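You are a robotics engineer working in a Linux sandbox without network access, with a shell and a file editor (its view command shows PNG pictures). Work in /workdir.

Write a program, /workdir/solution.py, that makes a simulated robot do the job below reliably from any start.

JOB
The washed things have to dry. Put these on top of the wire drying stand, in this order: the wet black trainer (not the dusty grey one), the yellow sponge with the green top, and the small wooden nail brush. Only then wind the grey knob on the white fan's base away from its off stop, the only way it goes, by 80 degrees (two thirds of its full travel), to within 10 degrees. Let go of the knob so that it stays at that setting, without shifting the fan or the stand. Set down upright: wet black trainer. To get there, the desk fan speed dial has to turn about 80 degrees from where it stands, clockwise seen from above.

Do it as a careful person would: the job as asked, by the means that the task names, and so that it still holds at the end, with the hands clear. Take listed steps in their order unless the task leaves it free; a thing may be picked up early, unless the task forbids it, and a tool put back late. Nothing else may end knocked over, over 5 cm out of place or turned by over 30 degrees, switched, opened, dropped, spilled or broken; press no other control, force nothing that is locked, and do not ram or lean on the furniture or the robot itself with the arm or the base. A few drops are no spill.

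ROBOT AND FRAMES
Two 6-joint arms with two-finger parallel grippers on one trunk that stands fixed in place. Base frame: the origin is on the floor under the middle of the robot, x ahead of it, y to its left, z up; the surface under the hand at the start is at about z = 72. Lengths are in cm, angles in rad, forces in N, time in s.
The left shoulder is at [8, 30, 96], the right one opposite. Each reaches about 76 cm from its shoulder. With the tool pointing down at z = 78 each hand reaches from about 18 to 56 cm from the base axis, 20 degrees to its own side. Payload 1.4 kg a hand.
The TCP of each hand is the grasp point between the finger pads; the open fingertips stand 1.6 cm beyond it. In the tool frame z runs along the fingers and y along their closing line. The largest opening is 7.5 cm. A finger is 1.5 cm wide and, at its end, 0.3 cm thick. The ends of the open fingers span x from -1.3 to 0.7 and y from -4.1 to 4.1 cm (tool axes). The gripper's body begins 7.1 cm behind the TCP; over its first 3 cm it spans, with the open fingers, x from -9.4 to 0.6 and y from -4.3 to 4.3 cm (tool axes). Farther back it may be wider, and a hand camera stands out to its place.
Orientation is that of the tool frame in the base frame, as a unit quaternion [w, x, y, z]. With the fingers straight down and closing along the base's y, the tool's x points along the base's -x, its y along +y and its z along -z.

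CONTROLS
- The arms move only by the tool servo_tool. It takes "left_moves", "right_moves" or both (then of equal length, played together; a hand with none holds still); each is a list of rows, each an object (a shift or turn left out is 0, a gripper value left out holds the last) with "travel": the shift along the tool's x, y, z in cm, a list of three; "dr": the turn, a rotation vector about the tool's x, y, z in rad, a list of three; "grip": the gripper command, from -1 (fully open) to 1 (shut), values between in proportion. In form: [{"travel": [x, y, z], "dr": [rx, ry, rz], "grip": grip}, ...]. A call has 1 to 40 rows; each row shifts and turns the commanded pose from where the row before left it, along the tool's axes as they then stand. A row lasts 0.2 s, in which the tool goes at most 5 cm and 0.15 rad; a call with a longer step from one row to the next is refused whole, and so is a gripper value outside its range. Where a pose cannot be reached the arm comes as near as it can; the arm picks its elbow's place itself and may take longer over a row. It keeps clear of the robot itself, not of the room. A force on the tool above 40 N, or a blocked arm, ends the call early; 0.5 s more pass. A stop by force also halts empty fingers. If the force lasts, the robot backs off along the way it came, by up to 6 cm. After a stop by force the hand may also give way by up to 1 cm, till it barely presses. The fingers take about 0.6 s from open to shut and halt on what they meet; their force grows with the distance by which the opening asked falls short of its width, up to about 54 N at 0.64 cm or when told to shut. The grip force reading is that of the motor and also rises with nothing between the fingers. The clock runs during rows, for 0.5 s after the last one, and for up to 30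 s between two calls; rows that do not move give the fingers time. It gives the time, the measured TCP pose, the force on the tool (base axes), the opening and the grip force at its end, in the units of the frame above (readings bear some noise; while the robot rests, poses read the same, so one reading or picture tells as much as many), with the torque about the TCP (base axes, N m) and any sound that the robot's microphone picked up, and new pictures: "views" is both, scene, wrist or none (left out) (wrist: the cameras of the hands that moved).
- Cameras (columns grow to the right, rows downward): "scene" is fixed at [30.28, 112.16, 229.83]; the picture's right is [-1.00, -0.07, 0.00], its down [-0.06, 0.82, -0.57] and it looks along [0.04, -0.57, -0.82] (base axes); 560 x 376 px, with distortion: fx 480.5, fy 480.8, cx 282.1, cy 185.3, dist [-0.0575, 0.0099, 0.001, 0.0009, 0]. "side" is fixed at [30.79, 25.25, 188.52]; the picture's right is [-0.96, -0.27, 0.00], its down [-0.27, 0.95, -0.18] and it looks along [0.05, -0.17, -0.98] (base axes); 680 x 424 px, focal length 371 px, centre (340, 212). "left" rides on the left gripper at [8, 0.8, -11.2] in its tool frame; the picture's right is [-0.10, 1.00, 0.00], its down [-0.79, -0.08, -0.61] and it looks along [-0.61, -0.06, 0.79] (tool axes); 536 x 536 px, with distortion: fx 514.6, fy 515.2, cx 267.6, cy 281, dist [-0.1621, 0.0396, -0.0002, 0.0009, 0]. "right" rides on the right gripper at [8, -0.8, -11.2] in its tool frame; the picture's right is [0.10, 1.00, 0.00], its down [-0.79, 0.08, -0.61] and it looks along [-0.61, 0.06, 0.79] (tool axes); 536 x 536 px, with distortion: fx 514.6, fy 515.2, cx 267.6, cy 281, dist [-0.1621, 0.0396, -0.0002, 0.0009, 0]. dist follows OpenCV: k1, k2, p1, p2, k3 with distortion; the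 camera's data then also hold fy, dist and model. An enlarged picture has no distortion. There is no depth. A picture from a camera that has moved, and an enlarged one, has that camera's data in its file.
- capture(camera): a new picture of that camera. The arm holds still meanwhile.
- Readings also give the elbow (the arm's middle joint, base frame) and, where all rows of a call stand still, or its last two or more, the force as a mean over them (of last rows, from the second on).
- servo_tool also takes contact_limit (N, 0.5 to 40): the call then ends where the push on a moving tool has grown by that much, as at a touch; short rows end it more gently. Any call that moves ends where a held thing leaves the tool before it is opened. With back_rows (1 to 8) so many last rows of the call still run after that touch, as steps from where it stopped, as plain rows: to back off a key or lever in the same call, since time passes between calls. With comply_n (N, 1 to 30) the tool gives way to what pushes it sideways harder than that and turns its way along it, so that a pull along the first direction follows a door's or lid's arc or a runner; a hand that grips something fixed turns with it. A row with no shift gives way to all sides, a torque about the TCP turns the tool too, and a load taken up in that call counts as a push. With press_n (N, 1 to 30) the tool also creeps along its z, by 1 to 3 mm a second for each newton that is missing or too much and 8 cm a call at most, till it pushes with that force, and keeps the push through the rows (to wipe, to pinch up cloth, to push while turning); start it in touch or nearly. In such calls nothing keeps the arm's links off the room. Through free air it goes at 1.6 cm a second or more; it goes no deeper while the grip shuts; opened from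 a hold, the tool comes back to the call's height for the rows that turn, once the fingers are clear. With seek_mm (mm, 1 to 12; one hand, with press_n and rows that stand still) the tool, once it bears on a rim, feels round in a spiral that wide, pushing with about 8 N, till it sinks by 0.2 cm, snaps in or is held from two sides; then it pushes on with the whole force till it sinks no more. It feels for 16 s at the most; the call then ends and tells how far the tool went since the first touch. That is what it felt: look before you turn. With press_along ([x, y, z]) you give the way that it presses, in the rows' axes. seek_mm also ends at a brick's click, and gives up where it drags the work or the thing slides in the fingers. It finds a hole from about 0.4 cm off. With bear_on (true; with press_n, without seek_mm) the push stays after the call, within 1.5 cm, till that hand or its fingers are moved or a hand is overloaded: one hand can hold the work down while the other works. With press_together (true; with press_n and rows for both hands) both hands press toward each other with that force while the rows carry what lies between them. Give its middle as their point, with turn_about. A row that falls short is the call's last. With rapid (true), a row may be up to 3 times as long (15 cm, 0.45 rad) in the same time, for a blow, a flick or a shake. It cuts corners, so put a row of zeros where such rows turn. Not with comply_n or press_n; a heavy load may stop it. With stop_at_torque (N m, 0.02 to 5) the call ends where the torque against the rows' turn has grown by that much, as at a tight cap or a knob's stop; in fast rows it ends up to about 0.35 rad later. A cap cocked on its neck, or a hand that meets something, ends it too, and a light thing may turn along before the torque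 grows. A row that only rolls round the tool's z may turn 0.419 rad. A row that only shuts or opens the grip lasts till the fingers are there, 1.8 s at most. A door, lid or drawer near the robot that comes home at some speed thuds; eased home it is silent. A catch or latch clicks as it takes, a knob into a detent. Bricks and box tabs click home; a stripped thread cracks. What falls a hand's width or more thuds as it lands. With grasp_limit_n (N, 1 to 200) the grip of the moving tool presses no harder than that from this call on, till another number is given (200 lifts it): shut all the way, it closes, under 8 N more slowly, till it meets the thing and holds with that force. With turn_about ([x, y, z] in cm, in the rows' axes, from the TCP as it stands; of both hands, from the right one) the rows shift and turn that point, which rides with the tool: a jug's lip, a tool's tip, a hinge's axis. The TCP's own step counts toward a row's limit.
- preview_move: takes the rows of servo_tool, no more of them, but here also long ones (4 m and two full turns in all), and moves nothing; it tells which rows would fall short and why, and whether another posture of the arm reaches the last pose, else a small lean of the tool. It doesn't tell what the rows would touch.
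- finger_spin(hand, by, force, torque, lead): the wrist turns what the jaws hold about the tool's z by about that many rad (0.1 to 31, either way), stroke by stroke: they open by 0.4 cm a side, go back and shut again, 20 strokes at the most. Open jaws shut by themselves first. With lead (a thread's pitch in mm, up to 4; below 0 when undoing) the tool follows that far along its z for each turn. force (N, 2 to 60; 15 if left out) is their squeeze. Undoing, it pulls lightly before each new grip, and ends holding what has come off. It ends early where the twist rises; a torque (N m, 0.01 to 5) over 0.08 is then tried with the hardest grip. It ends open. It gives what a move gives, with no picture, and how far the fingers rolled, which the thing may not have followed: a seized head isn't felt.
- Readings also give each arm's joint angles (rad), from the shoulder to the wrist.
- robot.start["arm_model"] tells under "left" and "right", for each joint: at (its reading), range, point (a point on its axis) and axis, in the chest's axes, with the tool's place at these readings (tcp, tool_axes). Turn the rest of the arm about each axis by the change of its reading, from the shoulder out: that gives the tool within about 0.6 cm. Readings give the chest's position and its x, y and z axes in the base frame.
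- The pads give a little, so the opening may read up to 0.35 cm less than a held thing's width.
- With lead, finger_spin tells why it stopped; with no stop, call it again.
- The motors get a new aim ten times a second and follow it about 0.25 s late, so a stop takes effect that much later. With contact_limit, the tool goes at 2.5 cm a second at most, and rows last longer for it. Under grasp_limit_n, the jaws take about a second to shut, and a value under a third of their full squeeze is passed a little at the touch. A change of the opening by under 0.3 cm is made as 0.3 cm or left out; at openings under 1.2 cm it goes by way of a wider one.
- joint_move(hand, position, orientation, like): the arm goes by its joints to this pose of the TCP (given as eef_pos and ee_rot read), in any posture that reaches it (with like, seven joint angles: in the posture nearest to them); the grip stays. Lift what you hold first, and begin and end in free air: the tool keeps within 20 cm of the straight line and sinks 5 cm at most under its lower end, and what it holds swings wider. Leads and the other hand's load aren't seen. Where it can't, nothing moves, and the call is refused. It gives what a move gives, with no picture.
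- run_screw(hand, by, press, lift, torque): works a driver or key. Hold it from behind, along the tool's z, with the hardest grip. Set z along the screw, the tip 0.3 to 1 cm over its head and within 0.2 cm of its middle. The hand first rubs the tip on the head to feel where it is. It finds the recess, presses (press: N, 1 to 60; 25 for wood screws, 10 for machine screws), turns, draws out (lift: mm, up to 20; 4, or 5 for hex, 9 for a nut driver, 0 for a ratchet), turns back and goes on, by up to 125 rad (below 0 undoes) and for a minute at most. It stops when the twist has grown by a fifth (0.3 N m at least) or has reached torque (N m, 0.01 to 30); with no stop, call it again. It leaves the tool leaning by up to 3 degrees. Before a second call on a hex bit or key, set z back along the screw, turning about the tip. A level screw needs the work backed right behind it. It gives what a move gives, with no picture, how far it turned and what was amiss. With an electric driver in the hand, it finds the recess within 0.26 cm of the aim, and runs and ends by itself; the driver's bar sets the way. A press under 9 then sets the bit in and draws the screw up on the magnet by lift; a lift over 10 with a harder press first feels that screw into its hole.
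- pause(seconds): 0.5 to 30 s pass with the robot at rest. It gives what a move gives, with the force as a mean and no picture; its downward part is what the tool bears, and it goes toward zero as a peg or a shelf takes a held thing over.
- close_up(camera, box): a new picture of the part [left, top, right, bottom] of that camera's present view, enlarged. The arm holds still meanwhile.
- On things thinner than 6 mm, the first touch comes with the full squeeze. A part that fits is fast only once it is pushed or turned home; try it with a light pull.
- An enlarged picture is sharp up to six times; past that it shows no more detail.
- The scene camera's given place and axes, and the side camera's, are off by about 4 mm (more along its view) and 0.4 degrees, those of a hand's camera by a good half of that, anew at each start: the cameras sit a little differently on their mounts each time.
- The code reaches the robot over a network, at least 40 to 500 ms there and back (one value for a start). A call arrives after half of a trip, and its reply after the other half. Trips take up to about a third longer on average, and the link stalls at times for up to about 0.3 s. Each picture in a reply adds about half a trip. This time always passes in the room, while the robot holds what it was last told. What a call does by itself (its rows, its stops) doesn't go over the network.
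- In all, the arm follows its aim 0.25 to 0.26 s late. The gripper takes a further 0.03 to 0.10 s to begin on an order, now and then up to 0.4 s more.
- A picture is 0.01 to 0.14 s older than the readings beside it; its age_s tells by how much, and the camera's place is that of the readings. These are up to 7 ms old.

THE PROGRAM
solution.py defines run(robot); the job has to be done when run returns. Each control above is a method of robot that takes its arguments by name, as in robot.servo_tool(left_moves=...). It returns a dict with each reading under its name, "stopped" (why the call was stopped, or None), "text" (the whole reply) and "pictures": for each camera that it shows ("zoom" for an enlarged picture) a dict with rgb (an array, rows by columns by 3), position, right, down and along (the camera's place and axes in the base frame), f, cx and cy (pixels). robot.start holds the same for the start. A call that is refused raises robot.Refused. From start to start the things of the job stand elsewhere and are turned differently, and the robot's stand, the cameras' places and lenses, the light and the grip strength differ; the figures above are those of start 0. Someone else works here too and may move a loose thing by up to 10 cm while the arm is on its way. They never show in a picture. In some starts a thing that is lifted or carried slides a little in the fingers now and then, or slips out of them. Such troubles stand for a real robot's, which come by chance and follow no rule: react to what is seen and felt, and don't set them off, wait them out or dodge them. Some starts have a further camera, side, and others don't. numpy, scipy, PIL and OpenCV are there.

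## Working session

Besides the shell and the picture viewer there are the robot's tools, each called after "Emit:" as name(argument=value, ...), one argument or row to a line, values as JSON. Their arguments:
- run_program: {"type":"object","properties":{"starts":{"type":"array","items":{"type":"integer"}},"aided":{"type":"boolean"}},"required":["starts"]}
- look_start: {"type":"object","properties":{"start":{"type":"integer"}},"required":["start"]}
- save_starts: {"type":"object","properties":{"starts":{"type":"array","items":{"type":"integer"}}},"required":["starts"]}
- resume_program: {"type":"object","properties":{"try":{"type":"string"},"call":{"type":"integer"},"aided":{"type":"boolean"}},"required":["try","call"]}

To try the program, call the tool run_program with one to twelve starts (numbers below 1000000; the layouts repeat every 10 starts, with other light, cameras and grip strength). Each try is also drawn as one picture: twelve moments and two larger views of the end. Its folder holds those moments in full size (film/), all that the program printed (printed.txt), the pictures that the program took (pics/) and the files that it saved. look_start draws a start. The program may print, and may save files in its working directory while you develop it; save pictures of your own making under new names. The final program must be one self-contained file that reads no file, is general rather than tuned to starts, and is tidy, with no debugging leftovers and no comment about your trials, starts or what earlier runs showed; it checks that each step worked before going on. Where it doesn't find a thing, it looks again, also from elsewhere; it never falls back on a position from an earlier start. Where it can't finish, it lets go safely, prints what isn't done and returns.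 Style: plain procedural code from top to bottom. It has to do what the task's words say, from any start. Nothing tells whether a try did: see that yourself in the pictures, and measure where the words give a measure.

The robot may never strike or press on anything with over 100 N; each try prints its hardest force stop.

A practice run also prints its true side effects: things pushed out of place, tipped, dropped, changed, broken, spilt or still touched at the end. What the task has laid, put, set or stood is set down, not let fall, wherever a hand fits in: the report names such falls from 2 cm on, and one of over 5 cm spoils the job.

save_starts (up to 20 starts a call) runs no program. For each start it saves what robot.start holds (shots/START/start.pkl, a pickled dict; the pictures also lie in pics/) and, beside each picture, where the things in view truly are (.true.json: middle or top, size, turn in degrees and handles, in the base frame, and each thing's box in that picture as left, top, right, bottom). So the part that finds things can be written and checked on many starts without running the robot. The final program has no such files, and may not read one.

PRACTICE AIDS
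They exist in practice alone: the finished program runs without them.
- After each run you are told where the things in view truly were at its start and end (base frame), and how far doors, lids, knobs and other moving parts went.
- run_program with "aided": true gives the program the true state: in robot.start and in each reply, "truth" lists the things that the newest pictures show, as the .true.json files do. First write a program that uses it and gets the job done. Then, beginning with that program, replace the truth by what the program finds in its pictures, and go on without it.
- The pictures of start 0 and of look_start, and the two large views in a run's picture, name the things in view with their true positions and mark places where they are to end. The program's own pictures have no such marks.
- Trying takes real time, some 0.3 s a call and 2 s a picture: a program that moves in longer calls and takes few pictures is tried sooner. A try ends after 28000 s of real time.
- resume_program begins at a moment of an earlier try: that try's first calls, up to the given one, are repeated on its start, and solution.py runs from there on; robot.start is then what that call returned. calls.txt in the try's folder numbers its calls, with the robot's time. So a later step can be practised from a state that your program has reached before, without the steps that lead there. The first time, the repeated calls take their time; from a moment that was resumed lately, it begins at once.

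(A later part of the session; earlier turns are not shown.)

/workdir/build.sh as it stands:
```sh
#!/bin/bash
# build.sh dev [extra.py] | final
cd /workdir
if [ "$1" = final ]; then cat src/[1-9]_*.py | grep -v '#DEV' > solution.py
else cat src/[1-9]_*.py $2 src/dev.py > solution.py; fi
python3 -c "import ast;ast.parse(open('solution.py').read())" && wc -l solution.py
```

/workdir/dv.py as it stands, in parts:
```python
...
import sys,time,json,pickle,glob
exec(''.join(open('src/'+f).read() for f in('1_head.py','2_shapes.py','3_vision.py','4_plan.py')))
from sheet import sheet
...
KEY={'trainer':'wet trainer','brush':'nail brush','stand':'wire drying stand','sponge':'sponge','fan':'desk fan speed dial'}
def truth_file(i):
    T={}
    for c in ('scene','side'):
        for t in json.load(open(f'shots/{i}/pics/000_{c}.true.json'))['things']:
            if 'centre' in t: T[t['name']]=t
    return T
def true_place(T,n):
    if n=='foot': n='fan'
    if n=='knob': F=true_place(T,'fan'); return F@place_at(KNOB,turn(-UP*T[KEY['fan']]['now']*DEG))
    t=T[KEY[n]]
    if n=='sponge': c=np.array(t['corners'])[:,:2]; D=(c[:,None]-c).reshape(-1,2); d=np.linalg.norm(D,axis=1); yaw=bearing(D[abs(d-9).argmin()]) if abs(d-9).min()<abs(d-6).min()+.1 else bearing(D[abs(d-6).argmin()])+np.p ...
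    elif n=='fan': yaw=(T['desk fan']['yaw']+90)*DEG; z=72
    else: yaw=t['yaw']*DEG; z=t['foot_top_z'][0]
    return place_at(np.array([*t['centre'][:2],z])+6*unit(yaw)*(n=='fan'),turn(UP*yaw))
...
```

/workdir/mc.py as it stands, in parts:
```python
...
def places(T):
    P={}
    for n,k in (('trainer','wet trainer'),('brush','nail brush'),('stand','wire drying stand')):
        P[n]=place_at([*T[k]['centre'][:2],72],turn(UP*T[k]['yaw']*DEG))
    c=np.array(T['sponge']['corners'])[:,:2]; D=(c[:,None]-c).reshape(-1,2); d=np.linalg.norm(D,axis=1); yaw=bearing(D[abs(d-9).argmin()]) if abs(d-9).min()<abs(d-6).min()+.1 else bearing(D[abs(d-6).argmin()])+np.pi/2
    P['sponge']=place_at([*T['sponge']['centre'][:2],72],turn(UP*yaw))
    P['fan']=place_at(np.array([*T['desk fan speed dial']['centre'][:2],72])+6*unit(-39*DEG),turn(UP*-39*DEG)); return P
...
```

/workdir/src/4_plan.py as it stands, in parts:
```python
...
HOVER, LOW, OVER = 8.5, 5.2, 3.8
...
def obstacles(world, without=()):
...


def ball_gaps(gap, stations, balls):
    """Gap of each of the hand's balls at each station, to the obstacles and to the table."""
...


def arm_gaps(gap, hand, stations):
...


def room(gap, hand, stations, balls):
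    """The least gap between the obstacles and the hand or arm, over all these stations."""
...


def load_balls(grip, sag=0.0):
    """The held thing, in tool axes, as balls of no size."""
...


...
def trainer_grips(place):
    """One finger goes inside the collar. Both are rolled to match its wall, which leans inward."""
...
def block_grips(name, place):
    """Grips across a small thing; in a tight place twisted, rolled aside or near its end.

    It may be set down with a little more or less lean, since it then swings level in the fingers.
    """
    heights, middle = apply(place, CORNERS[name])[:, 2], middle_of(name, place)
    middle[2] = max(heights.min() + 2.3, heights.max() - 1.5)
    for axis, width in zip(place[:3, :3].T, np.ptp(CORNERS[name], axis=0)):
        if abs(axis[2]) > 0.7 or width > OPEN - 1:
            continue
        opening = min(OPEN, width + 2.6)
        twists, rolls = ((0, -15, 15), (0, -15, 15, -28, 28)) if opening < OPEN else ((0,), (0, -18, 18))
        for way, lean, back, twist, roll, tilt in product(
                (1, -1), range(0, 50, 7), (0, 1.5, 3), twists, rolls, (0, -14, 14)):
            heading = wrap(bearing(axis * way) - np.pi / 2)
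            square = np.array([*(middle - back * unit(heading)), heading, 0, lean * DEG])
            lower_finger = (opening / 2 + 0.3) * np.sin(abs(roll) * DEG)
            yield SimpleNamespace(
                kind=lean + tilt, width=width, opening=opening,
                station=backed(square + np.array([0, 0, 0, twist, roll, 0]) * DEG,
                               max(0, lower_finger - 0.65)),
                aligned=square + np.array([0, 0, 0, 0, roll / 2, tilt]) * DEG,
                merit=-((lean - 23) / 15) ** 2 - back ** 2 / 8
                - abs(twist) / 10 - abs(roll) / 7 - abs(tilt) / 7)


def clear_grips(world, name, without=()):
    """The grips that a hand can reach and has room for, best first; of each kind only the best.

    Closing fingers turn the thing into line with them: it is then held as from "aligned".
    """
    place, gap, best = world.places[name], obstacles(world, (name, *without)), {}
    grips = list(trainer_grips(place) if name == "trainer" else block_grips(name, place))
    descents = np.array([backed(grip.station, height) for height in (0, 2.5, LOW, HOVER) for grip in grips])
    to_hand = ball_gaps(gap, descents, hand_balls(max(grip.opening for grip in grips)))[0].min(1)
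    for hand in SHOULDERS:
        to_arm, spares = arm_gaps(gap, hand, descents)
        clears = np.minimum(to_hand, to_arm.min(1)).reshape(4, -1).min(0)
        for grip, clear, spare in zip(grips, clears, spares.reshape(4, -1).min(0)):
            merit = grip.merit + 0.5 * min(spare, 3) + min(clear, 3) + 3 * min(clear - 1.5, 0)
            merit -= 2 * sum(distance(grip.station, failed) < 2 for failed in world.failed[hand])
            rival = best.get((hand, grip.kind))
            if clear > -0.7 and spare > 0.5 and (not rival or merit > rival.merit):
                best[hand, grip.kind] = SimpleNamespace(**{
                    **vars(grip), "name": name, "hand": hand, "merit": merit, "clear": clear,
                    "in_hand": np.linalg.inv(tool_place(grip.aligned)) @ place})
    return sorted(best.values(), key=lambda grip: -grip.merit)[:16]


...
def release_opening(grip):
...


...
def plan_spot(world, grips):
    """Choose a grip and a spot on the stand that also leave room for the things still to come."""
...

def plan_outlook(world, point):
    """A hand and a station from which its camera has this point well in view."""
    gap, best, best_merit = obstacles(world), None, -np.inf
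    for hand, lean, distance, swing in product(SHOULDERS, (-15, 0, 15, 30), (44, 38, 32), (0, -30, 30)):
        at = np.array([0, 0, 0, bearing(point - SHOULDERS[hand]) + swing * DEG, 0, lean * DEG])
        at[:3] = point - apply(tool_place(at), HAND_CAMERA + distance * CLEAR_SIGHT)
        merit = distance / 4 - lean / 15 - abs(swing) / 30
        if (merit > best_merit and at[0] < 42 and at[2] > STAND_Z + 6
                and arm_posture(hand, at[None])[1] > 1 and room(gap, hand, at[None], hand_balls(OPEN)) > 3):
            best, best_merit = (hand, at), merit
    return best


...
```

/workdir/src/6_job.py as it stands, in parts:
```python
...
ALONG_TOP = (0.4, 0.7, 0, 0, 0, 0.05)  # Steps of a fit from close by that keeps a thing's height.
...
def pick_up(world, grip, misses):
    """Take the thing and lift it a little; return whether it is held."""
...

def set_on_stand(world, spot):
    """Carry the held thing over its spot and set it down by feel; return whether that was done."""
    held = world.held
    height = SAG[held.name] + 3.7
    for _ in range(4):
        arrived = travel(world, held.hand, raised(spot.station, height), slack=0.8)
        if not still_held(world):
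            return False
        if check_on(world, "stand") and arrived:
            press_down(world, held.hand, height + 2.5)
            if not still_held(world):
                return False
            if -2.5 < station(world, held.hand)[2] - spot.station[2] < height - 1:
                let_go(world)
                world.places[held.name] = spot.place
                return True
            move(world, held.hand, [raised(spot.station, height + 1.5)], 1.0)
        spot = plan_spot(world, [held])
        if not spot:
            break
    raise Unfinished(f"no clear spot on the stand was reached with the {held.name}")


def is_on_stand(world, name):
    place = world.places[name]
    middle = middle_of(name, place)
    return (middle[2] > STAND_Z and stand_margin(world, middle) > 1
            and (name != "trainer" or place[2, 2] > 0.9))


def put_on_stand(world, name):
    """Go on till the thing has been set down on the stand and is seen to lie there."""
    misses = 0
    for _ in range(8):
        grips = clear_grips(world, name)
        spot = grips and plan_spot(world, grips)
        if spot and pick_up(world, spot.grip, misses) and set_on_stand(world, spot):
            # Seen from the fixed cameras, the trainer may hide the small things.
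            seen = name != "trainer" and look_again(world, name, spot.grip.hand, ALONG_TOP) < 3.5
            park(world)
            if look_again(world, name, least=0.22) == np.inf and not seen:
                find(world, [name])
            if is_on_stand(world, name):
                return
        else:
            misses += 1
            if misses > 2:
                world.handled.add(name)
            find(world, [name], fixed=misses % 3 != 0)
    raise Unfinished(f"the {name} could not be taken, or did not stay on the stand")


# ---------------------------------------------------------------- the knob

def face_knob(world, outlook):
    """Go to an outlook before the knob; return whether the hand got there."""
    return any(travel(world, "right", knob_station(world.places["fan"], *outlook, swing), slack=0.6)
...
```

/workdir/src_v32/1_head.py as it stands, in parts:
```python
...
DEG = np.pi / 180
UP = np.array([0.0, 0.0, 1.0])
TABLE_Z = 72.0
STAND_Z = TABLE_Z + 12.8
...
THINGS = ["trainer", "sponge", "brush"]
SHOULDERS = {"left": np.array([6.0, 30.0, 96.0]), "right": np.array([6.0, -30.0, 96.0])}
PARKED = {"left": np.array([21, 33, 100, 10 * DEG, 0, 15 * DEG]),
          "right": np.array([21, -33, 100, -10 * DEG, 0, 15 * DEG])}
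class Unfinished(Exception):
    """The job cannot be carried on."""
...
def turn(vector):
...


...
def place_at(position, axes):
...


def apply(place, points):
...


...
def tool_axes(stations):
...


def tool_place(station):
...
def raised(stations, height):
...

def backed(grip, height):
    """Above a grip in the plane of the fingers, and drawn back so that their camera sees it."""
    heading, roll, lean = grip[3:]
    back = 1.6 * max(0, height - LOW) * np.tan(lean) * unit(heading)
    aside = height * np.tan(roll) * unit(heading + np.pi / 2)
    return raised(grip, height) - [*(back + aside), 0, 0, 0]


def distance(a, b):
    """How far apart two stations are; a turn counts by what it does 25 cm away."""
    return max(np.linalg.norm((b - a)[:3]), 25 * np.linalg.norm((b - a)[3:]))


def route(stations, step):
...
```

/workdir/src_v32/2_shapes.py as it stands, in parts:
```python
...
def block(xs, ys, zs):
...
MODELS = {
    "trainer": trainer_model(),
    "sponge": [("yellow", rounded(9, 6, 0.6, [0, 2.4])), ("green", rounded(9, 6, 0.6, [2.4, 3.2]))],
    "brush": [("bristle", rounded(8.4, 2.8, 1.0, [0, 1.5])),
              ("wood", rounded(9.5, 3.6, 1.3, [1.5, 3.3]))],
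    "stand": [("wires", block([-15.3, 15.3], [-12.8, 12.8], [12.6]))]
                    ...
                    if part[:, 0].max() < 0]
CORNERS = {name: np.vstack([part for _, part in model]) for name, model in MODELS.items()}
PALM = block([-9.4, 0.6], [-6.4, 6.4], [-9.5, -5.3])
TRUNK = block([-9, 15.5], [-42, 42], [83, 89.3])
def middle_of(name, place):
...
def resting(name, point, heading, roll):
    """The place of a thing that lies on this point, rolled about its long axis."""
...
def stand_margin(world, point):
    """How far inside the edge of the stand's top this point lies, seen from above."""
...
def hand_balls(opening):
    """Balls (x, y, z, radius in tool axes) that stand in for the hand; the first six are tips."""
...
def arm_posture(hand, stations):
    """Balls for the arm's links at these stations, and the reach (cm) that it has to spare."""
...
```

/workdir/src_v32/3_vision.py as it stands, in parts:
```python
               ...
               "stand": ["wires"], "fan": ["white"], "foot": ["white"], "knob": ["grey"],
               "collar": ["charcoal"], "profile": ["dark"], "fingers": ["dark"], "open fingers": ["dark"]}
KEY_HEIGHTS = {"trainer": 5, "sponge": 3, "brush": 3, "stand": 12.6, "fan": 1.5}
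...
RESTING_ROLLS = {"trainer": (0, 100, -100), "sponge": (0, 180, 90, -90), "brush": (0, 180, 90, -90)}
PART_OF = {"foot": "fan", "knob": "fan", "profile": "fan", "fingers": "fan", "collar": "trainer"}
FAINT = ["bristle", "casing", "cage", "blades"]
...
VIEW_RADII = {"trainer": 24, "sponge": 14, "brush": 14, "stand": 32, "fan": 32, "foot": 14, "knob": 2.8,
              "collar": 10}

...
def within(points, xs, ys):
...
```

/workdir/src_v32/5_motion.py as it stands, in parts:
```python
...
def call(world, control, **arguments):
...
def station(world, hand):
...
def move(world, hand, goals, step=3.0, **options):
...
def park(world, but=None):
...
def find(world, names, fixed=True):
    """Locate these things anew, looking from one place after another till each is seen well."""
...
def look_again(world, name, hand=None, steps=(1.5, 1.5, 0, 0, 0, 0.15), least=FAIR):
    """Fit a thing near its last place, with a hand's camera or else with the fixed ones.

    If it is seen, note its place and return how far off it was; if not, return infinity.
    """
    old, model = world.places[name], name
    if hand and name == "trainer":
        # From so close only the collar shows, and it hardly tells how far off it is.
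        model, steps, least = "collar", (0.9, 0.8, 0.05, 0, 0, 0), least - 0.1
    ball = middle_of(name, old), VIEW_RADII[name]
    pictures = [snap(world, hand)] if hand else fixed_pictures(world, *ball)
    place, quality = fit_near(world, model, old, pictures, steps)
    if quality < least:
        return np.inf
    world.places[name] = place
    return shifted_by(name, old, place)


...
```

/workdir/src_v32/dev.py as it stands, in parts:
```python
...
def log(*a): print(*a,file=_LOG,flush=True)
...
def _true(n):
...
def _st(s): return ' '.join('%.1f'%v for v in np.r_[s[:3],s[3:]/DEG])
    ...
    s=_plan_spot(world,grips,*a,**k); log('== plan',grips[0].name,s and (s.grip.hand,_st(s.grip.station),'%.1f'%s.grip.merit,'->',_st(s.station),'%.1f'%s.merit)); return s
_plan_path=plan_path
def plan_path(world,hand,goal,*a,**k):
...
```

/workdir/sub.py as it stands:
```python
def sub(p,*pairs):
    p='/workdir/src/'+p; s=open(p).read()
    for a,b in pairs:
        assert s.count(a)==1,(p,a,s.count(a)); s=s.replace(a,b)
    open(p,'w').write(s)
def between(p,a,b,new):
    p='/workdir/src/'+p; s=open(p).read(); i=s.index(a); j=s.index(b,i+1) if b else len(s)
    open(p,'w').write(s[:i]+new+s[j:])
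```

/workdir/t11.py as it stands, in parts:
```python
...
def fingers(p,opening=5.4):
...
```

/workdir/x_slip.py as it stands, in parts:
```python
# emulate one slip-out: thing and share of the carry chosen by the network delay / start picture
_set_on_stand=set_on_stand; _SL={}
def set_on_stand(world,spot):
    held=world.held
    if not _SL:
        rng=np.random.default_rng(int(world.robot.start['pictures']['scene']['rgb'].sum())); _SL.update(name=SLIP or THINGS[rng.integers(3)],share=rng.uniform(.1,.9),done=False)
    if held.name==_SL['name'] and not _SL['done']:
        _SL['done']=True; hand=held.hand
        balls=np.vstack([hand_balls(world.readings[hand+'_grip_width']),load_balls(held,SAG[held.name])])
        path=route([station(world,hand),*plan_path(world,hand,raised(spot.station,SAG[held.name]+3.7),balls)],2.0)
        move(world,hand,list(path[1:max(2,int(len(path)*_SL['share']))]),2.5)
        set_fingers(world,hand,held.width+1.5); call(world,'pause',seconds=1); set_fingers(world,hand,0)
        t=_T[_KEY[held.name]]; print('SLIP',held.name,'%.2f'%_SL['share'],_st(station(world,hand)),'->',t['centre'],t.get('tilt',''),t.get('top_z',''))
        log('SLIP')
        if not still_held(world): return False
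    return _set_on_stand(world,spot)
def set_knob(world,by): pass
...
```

View /workdir/v/a.png

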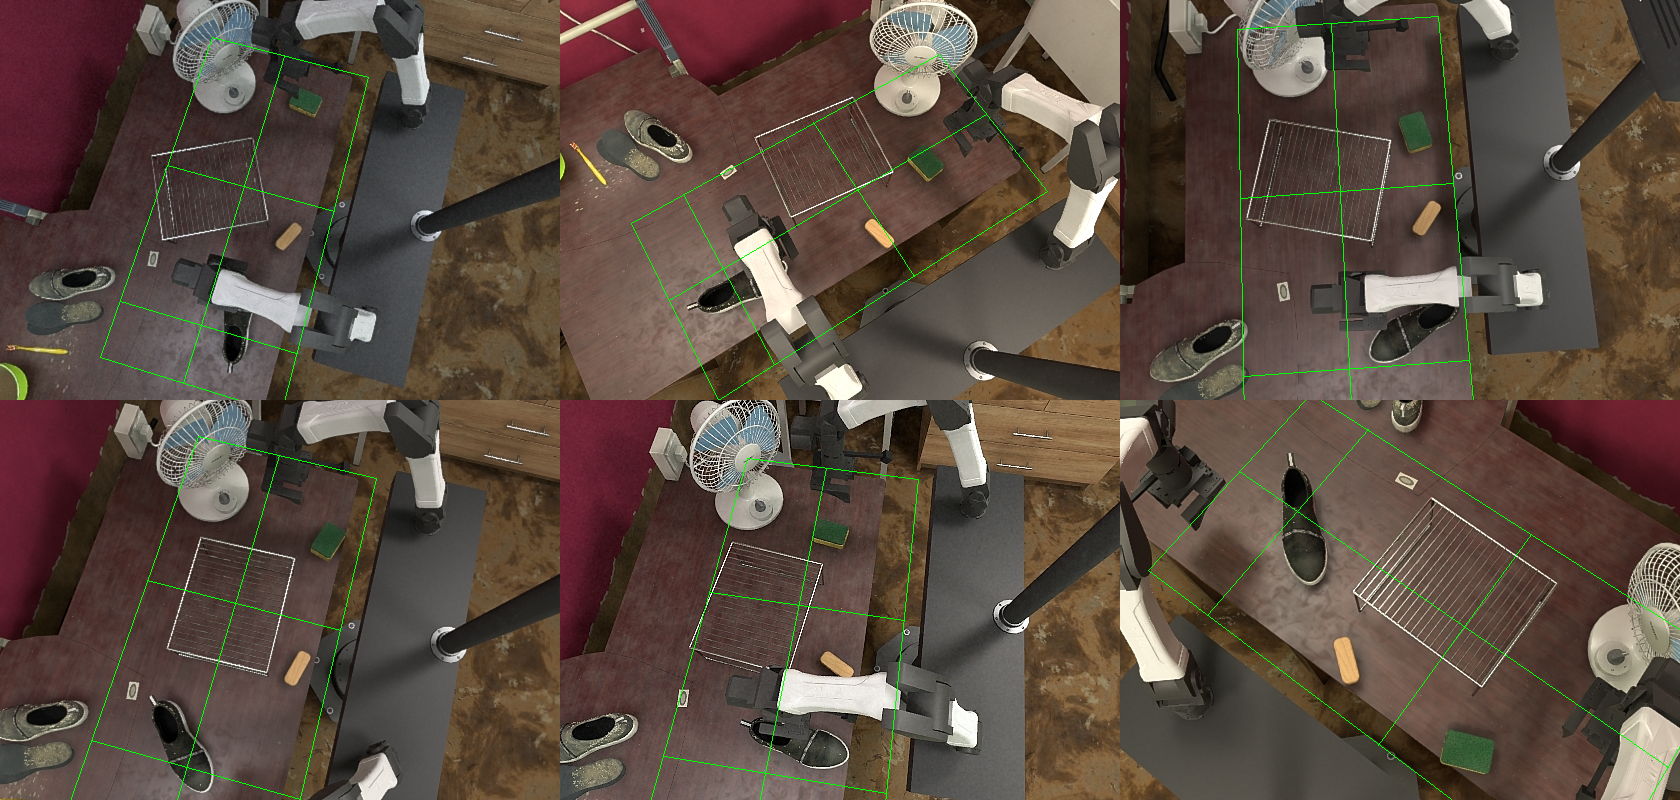

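```bash
cd /workdir && cp -r src src_v33 && python3 - <<'EOF'
from sub import *
between('1_head.py','def backed(','def distance(','''def backed(grip, height):
    """Above a grip in the plane of the fingers, and drawn back so that their camera sees it."""
    heading, roll, lean = grip[3:]
    back = 1.6 * max(0, height - LOW) * np.tan(lean)
    shift = turn(UP * heading) @ [-back, -height * np.sin(roll), height * np.cos(roll)]
    return grip + [*shift, 0, 0, 0]


def is_upright(place):
    return place[2, 2] > 0.8


''')
sub('2_shapes.py',('''CORNERS = {name''','''MODELS["toe"] = [(colour, part) for colour, part in MODELS["trainer"] if part[:, 0].max() > 13]
CORNERS = {name'''),('''PALM = block''','''TOE_CAP = block([4, 12], [-3.3, 3.3], [0.4, 5.2])
PALM = block'''))
sub('3_vision.py',('"collar": ["charcoal"], "profile"','"collar": ["charcoal"], "toe": ["charcoal"], "profile"'),('"collar": "trainer"}','"collar": "trainer", "toe": "trainer"}'),('"collar": 10}','"collar": 10, "toe": 11}'))
sub('4_plan.py',('''    """Grips across a small thing; in a tight place twisted, rolled aside or near its end.

    It may be set down with a little more or less lean, since it then swings level in the fingers.
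    """
    heights, middle = apply(place, CORNERS[name])[:, 2], middle_of(name, place)
    middle[2] = max(heights.min() + 2.3, heights.max() - 1.5)
    for axis, width in zip(place[:3, :3].T, np.ptp(CORNERS[name], axis=0)):
''','''    """Grips across a block; in a tight place twisted, rolled aside or near its end.

    It may be set down with a little more or less lean, since it then swings level in the fingers.
    A fallen thing is held only by the fingertips, as one of them will come to lie under it.
    """
    corners = TOE_CAP if name == "trainer" else CORNERS[name]
    heights, middle = apply(place, corners)[:, 2], apply(place, (corners.min(0) + corners.max(0)) / 2)
    middle[2] = max(heights.min() + 2.3, heights.max() - (1.5 if is_upright(place) else 0.5))
    for axis, width in zip(place[:3, :3].T, np.ptp(corners, axis=0)):
'''),('''    grips = list(trainer_grips(place) if name == "trainer" else block_grips(name, place))
''','''    by_collar = name == "trainer" and is_upright(place)
    grips = list(trainer_grips(place) if by_collar else block_grips(name, place))
'''),('''def plan_outlook(''','''def plan_righting(world, grips):
    """Choose a grip and a free spot on the table, where the hand rolls a fallen thing over its edge."""
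    gap, best = obstacles(world, [grips[0].name]), None
    for grip in grips:
        spots = np.array(list(product(range(34, 60, 5), range(-35, 56, 5), [0],
                                      np.arange(-120, 121, 20) * DEG, (-70 * DEG, 70 * DEG),
                                      [grip.aligned[5]])))
        axes, balls = tool_axes(spots), np.vstack([hand_balls(release_opening(grip)), load_balls(grip)])
        points = spots[:, None, :3] + load_balls(grip)[:, :3] @ axes.transpose(0, 2, 1)
        spots[:, 2] = TABLE_Z - points[..., 2].min(1)
        ways = np.vstack([spots, raised(spots, 8), spots - np.pad(9 * axes[..., 2], [(0, 0), (0, 3)])])
        to_arm, spare = arm_gaps(gap, grip.hand, ways)
        clear = np.minimum(ball_gaps(gap, ways, balls)[0].min(1), to_arm.min(1)).reshape(3, -1).min(0)
        spare = spare.reshape(3, -1).min(0)
        merits = (grip.merit + 20 * (axes @ grip.in_hand[:3, 2])[:, 2] + np.minimum(clear, 7)
                  + np.minimum(spare, 3) - np.linalg.norm((spots - grip.station)[:, :2], axis=1) / 10)
        merits[(clear < 2) | (spare < 0.7) | ~within(points, (30, 66), (-40, 58)).all(1)] = -np.inf
        spot = spots[merits.argmax()]
        if merits.max() > (best.merit if best else -np.inf):
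            best = SimpleNamespace(grip=grip, station=spot, place=tool_place(spot) @ grip.in_hand,
                                   merit=merits.max())
    return best


def plan_outlook('''))
sub('5_motion.py',('''        # From so close only the collar shows, and it hardly tells how far off it is.
        model, steps, least = "collar", (0.9, 0.8, 0.05, 0, 0, 0), least - 0.1
''','''        # From so close only one end shows, and it hardly tells how far off it is.
        model = "collar" if is_upright(old) else "toe"
        steps, least = (0.9, 0.8, 0.05, 0, 0, 0), least - 0.1
'''))
sub('6_job.py',('''def set_on_stand(world, spot):''','''def set_down(world, spot, plan):'''),('''        spot = plan_spot(world, [held])
''','''        spot = plan(world, [held])
'''),('no clear spot on the stand was reached','no clear spot was reached'),('''    return (middle[2] > STAND_Z and stand_margin(world, middle) > 1
            and (name != "trainer" or place[2, 2] > 0.9))
''','''    return middle[2] > STAND_Z and stand_margin(world, middle) > 1 and is_upright(place)
'''))
between('6_job.py','def put_on_stand(','# -----','''def put_on_stand(world, name):
    """Go on till the thing has been set down on the stand and is seen to lie there, upright."""
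    misses = 0
    for _ in range(12):
        plan = plan_spot if is_upright(world.places[name]) else plan_righting
        grips = clear_grips(world, name)
        spot = grips and plan(world, grips)
        if not (spot and pick_up(world, spot.grip, misses) and set_down(world, spot, plan)):
            misses += 1
            if misses > 2:
                world.handled.add(name)
            find(world, [name], fixed=misses % 3 != 0)
        elif plan is plan_righting:
            find(world, [name])
        else:
            # Seen from the fixed cameras, the trainer may hide the small things.
            seen = name != "trainer" and look_again(world, name, spot.grip.hand, ALONG_TOP) < 3.5
            park(world)
            if look_again(world, name, least=0.22) == np.inf and not seen:
                find(world, [name])
            if is_on_stand(world, name):
                return
    raise Unfinished(f"the {name} could not be taken, or did not stay on the stand")


''')
sub('dev.py',("_KEY={","_KEY={'toe':'wet trainer',"),("_plan_path=plan_path",'''_plan_righting=plan_righting
def plan_righting(world,grips,*a,**k):
    s=_plan_righting(world,grips,*a,**k); log('== plan',grips[0].name,'RIGHTING',s and (s.grip.hand,_st(s.grip.station),'%.1f'%s.grip.merit,'->',_st(s.station),'%.1f'%s.merit)); return s
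_plan_path=plan_path'''))
s=open('x_slip.py').read().replace('_set_on_stand=set_on_stand','_set_down=set_down').replace('def set_on_stand(world,spot):','def set_down(world,spot,plan):').replace('_set_on_stand(world,spot)','_set_down(world,spot,plan)')
open('x_slip.py','w').write(s)
open('x_res.py','w').write('''# resume harness: re-find everything, then put NAME on the stand
def run(robot):
    st=robot.start
    world = SimpleNamespace(robot=robot, readings=st, places={}, held=None, handled=set(THINGS), failed={hand: [] for hand in SHOULDERS})
    st['pictures']={c:call(world,'capture',camera=c)['pictures'][c] for c in('scene','side')}
    world.readings=st
    for n in ('fan','stand'): world.places[n]=_true(n)
    for hand in PARKED: move(world, hand, [raised(station(world, hand), 7)])
    find(world,THINGS)
    for name in THINGS:
        if not is_on_stand(world,name): put_on_stand(world,name); break
''')
EOF
./build.sh dev x_res.py; for r in 130 135 137 139; do n=$(grep -n "^SLIP" runs/043_start$r/log.txt | cut -d: -f1); t=$(sed -n "$((n-1))p" runs/043_start$r/log.txt | awk '{print $1}'); echo $r $t; grep -E " $t" runs/043_start$r/calls.txt | cut -c1-80; done;  grep -E " 211.6" runs/041_start122/calls.txt | cut -c1-80; head -3 runs/041_start122/calls.txt | cut -c1-100
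```

```text
1441 solution.py
130 203.9
81 203.9 s servo_tool
135 89.7
23 89.7 s servo_tool
137 192.9
83 192.9 s servo_tool
139 206.6
67 206.6 s servo_tool
87 211.6 s servo_tool
1 2.8 s servo_tool
2 5.6 s servo_tool
3 5.9 s capture
```

```bash
cd /workdir && cat > mc4.py <<'EOF'
exec(open('dv.py').read())
np.set_printoptions(suppress=True,precision=1)
rng=np.random.default_rng(0)
for name in THINGS:
  ok=[]
  for i in range(20):
    T=truth_file(i); P={n:true_place(T,n) for n in KEY}
    for e in THINGS[:THINGS.index(name)]: del P[e]
    if name!='trainer': P['trainer']=P['stand']@place_at([0,0,12.8],np.eye(3)); P['trainer'][1,3]+=7
    w=SimpleNamespace(places=P,held=None,failed={h:[] for h in SHOULDERS},handled=set(THINGS))
    home=P[name][:3,3].copy(); gap=obstacles(w,(name,))
    for _ in range(99):
        pt=home+rng.uniform(0,.6)*(P['stand'][:3,3]-home)+[*rng.normal(0,3,2),0]
        P[name]=resting(name,pt,rng.uniform(-3.14,3.14),rng.choice(RESTING_ROLLS[name][1:])*DEG)
        if gap(apply(P[name],CORNERS[name])).min()>.5 and stand_margin(w,apply(P[name],CORNERS[name])).max()<0 and pt[0]>27: break
    t=time.time(); g=clear_grips(w,name); s=g and plan_righting(w,g)
    ok.append(bool(s))
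    if i<6 or not s: print(name,i,len(g),'%.1fs'%(time.time()-t),s and (s.grip.hand,np.r_[s.grip.station[:3],s.grip.station[3:]/DEG],np.r_[s.station[:3],s.station[3:]/DEG],s.place[2,:3],round(s.merit,1)))
  print(name,np.mean(ok))
EOF
export OMP_NUM_THREADS=1 OPENBLAS_NUM_THREADS=1; python3 mc4.py | sed 's/array//g; s/np.float64//'
```

```text
Still running in the background as job /tmp/bash_jobs.1000/9aa24242a16b (pid 11249).
```

```bash
sleep 45; cat /tmp/bash_jobs.1000/9aa24242a16b/stdout /tmp/bash_jobs.1000/9aa24242a16b/stderr
```

```text
(no output)
```

```bash
cd /workdir && kill -- -$(cat /tmp/bash_jobs.1000/9aa24242a16b/pid); python3 - <<'EOF'
from sub import *
between('4_plan.py','def plan_righting(','def plan_outlook(','''def plan_righting(world, grips):
    """Choose a grip and a free spot on the table, where the hand rolls a fallen thing over its edge."""
    found, gap = [], obstacles(world, [grips[0].name])
    for grip in grips:
        spots = np.array(list(product(range(34, 60, 5), range(-35, 56, 5), [0], np.arange(-6, 7) * 20 * DEG,
                                      (-70 * DEG, 70 * DEG), grip.aligned[5:])))
        axes = tool_axes(spots)
        points = spots[:, None, :3] + load_balls(grip)[:, :3] @ axes.transpose(0, 2, 1)
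        spots[:, 2] = TABLE_Z - points[..., 2].min(1)
        ways = np.array([spots, raised(spots, 8), spots - np.pad(9 * axes[..., 2], [(0, 0), (0, 3)])])
        spare = np.min([arm_posture(grip.hand, way)[1] for way in ways], 0)
        rise = axes[:, 2] @ grip.in_hand[:3, 2] - (tool_axes(grip.aligned) @ grip.in_hand[:3, 2])[2]
        apart = np.linalg.norm((spots - grip.station)[:, :2], axis=1)
        balls = np.vstack([hand_balls(release_opening(grip)), load_balls(grip)])
        for i in np.flatnonzero((spare > 0.7) & (rise > 0.3) & within(points, (30, 66), (-40, 58)).all(1)):
            merit = grip.merit + min(spare[i], 3) - apart[i] / 10
            found.append((merit, grip, ways[:, i], balls))
    found.sort(key=lambda entry: -entry[0])
    for needed, (merit, grip, way, balls) in product((6, 2), found):
        if room(gap, grip.hand, way, balls) > needed:
            return SimpleNamespace(grip=grip, station=way[0], merit=merit,
                                   place=tool_place(way[0]) @ grip.in_hand)
    return None


''')
EOF
export OMP_NUM_THREADS=1 OPENBLAS_NUM_THREADS=1; timeout 400 python3 -u mc4.py | sed -u 's/array//g; s/np.float64//'
```

```text
trainer 0 16 1.1s ('left', ([39.1, 26.5, 79.6,  6. ,  0. , 21. ]), ([39. , 50. , 77.8,  0. , 70. , 21. ]), ([-0. ,  0.5,  0.9]), (5.1))
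trainer 1 16 1.4s ('left', ([36.7, 20.7, 79.6, 44.8,  0. , 35. ]), ([44. , 50. , 77.8,  0. , 70. , 35. ]), ([0. , 0.5, 0.9]), (3.7))
trainer 2 16 0.9s ('left', ([44.8, 29.4, 79.7, -1.1,  0. , 21. ]), ([ 44. ,  35. ,  77.9,  20. , -70. ,  21. ]), ([-0. , -0.5,  0.9]), (5.3))
trainer 3 12 1.2s ('left', ([ 55.2,  23.8,  79.6, -68.3,   0. ,  28. ]), ([ 49. ,  30. ,  77.8,  20. , -70. ,  28. ]), ([-0. ,  0.5,  0.9]), (6.2))
trainer 4 16 1.0s ('left', ([ 40.6,  22.5,  79.7, -51.2,   0. ,  35. ]), ([ 59. ,  35. ,  77.9, -80. ,  70. ,  35. ]), ([-0. , -0.5,  0.9]), (4.2))
trainer 5 15 1.2s ('left', ([ 44.8,  24. ,  80.6,  32.7, -28. ,  14. ]), ([ 44. ,  50. ,  76.3, -20. ,  70. ,  14. ]), ([-0. ,  0.3,  1. ]), (-0.6))
trainer 1.0
sponge 0 16 1.7s ('right', ([ 40.4, -23.6,  77.5,  70.3,   0. ,  21. ]), ([ 44. , -25. ,  75.4, -20. ,  70. ,  21. ]), ([-0. ,  0.3,  0.9]), (7.0))
sponge 1 16 1.8s ('right', ([ 34.4,  -8.7,  77.5, -10. ,   0. ,  21. ]), ([ 44. , -25. ,  75.4, -20. ,  70. ,  21. ]), ([ 0. , -0.3,  0.9]), (5.3))
sponge 2 11 0.5s ('right', ([ 56.1, -21.1,  74.7,  -1.2,   0. ,  21. ]), ([ 49. , -20. ,  75.7, -20. ,  70. ,  21. ]), ([-0. , -0.9, -0.3]), (6.8))
sponge 3 16 0.7s ('right', ([ 38. , -21.8,  74.7,  75.9,   0. ,  21. ]), ([ 44. , -25. ,  75.7, -20. ,  70. ,  21. ]), ([-0. , -0.9, -0.3]), (6.8))
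sponge 4 16 2.8s ('left', ([ 36.4, -15.1,  77.5,  14.9,   0. ,  42. ]), ([ 54. ,  25. ,  75.4,   0. , -70. ,  42. ]), ([-0. ,  0.3,  0.9]), (-5.8))
sponge 5 15 0.6s ('right', ([ 41.9, -16.6,  75.3, -53.4,  18. ,   0. ]), ([ 44. , -25. ,  75.9, -40. ,  70. ,   0. ]), ([-0. ,  0.9, -0.5]), (-1.3))
sponge 1.0
brush 0 16 3.0s ('left', ([ 31.2,   9.4,  75. , -53.3,  15. ,  21. ]), ([ 44. ,  25. ,  74.4,  20. , -70. ,  21. ]), ([-0. , -1. , -0.2]), (2.6))
brush 1 16 2.3s ('left', ([ 36.1,  11.6,  75.1, -26.7,   0. ,  28. ]), ([ 59. ,  40. ,  74.5, -80. ,  70. ,  28. ]), ([-0. , -0.3,  0.9]), (3.2))
brush 2 16 2.2s ('right', ([38.1, -0.9, 74.8, 34.2,  0. , 35. ]), ([ 49. , -20. ,  74.6,   0. ,  70. ,  35. ]), ([ 0. ,  0.9, -0.3]), (2.7))
brush 3 16 2.5s ('left', ([ 31.2,   1.6,  74.8, -61. ,   0. ,  21. ]), ([ 44. ,  25. ,  74.6,  20. , -70. ,  21. ]), ([-0. , -0.9, -0.3]), (4.8))
brush 4 16 2.2s ('left', ([  32.3,    3.9,   75.3, -102.1,   15. ,   21. ]), ([ 54. ,  25. ,  74.2,  20. , -70. ,  21. ]), ([-0. , -0.2,  1. ]), (1.8))
brush 5 16 2.1s ('left', ([ 34. ,   8.9,  75.3, -79.9,  15. ,  21. ]), ([ 39. ,  30. ,  74.2,   0. , -70. ,  21. ]), ([-0. , -0.2,  1. ]), (1.4))
brush 1.0
```

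```bash
cd /workdir && ./build.sh dev x_res.py
```

```text
1442 solution.py
```

Emit:
resume_program(
  try="043_start137",
  call=83,
  aided=true,
)

```text
start 137: the program ran to its end; ended at 656 s after 189 calls; force stops 0; side effects: nail brush tipped; picture: runs/044_start137/film.png
truly, at the start (base frame, cm): wet trainer middle [43.2, 36.4, 77.5], turned 170.0 degrees; wire drying stand top [58.0, 5.5, 84.8], turned 83.0 degrees; sponge middle [44.2, -23.5, 73.6]; nail brush middle [36.4, 16.0, 73.7], turned 152.0 degrees; desk fan speed dial middle [66.3, -28.2, 76.7], turned to 0.0 degrees (shut 0.0, open 120.0); desk fan vanes middle [68.5, -30.0, 98.5], turned to -0.6 degrees (shut 0.0, open 180.0); wire drying stand middle [58.0, 5.5, 78.4], turned 83.0 degrees; desk fan middle [71.7, -32.6, 91.9], turned -129.0 degrees
truly, at the end (base frame, cm): wet trainer middle [56.1, 15.7, 90.3], turned 160.0 degrees; wire drying stand top [58.0, 5.7, 84.8], turned 83.0 degrees; sponge middle [61.6, -1.2, 86.4]; nail brush middle [50.6, -0.6, 86.5], turned 64.0 degrees; desk fan speed dial middle [66.3, -28.2, 76.7], turned to 0.0 degrees (shut 0.0, open 120.0)
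truly, parts that move: desk fan speed dial turns from 0 (shut) to 120 (open) degrees: 0 at the start, 0 to 0 on the way, 0 at the end; desk fan vanes turns from 0 (shut) to 180 (open) degrees: -0.6 at the start, -0.6 to -0.6 on the way, -0.6 at the end
```

Emit:
resume_program(
  try="043_start139",
  call=67,
  aided=true,
)

```text
start 139: the program ran to its end; ended at 1126 s after 398 calls; force stops 0; side effects: sponge tipped; picture: runs/045_start139/film.png
truly, at the start (base frame, cm): wet trainer middle [46.7, 40.6, 77.5], turned -136.0 degrees; wire drying stand top [51.6, 4.8, 84.8], turned 89.0 degrees; sponge middle [28.9, -14.9, 73.6]; nail brush middle [29.2, 14.9, 73.7], turned 52.0 degrees; desk fan speed dial middle [61.3, -28.2, 76.7], turned to 0.0 degrees (shut 0.0, open 120.0); desk fan vanes middle [63.5, -30.0, 98.5], turned to -0.6 degrees (shut 0.0, open 180.0); desk fan middle [66.7, -32.6, 91.9], turned -129.0 degrees; wire drying stand middle [51.6, 4.8, 78.4], turned 89.0 degrees
truly, at the end (base frame, cm): wet trainer middle [52.6, 12.8, 90.3], turned -161.0 degrees; wire drying stand top [51.6, 4.8, 84.8], turned 89.0 degrees; sponge middle [45.2, -20.0, 73.6]; nail brush middle [29.2, 14.9, 73.7], turned 52.0 degrees; desk fan speed dial middle [61.3, -28.2, 76.7], turned to 0.0 degrees (shut 0.0, open 120.0); desk fan vanes middle [63.5, -30.0, 98.5], turned to -0.6 degrees (shut 0.0, open 180.0)
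truly, parts that move: desk fan speed dial turns from 0 (shut) to 120 (open) degrees: 0 at the start, 0 to 0 on the way, 0 at the end; desk fan vanes turns from 0 (shut) to 180 (open) degrees: -0.6 at the start, -0.6 to -0.6 on the way, -0.6 at the end
Traceback (most recent call last):
  File "solution.py", line 1437, in run
    try: _run(robot)
         ~~~~^^^^^^^
  File "solution.py", line 1370, in run
    if not is_on_stand(world,name): put_on_stand(world,name); break
                                    ~~~~~~~~~~~~^^^^^^^^^^^^
  File "solution.py", line 1225, in put_on_stand
    raise Unfinished(f"the {name} could not be taken, or did not stay on the stand")
<run_path>.Unfinished: the sponge could not be taken, or did not stay on the stand
```

Emit:
resume_program(
  try="043_start135",
  call=23,
  aided=true,
)

```text
start 135: the program ran to its end; ended at 410 s after 146 calls; force stops 0; side effects: none; picture: runs/046_start135/film.png
truly, at the start (base frame, cm): wet trainer middle [51.5, 33.1, 77.5], turned -178.0 degrees; wire drying stand top [53.1, 4.3, 84.8], turned -80.0 degrees; sponge middle [38.5, -26.2, 73.6]; nail brush middle [29.2, 6.0, 73.7], turned 65.0 degrees; desk fan speed dial middle [61.3, -28.2, 76.7], turned to 0.0 degrees (shut 0.0, open 120.0); desk fan vanes middle [63.5, -30.0, 98.5], turned to -0.6 degrees (shut 0.0, open 180.0); desk fan middle [66.7, -32.6, 91.9], turned -129.0 degrees; wire drying stand middle [53.1, 4.3, 78.4], turned -80.0 degrees
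truly, at the end (base frame, cm): wet trainer middle [50.9, 14.4, 90.3], turned 177.0 degrees; wire drying stand top [53.1, 4.3, 84.8], turned -80.0 degrees; sponge middle [38.5, -26.2, 73.6]; nail brush middle [29.2, 6.0, 73.7], turned 65.0 degrees; desk fan speed dial middle [61.3, -28.2, 76.7], turned to 0.0 degrees (shut 0.0, open 120.0); desk fan vanes middle [63.5, -30.0, 98.5], turned to -0.6 degrees (shut 0.0, open 180.0)
truly, parts that move: desk fan speed dial turns from 0 (shut) to 120 (open) degrees: 0 at the start, 0 to 0 on the way, 0 at the end; desk fan vanes turns from 0 (shut) to 180 (open) degrees: -0.6 at the start, -0.6 to -0.6 on the way, -0.6 at the end
```

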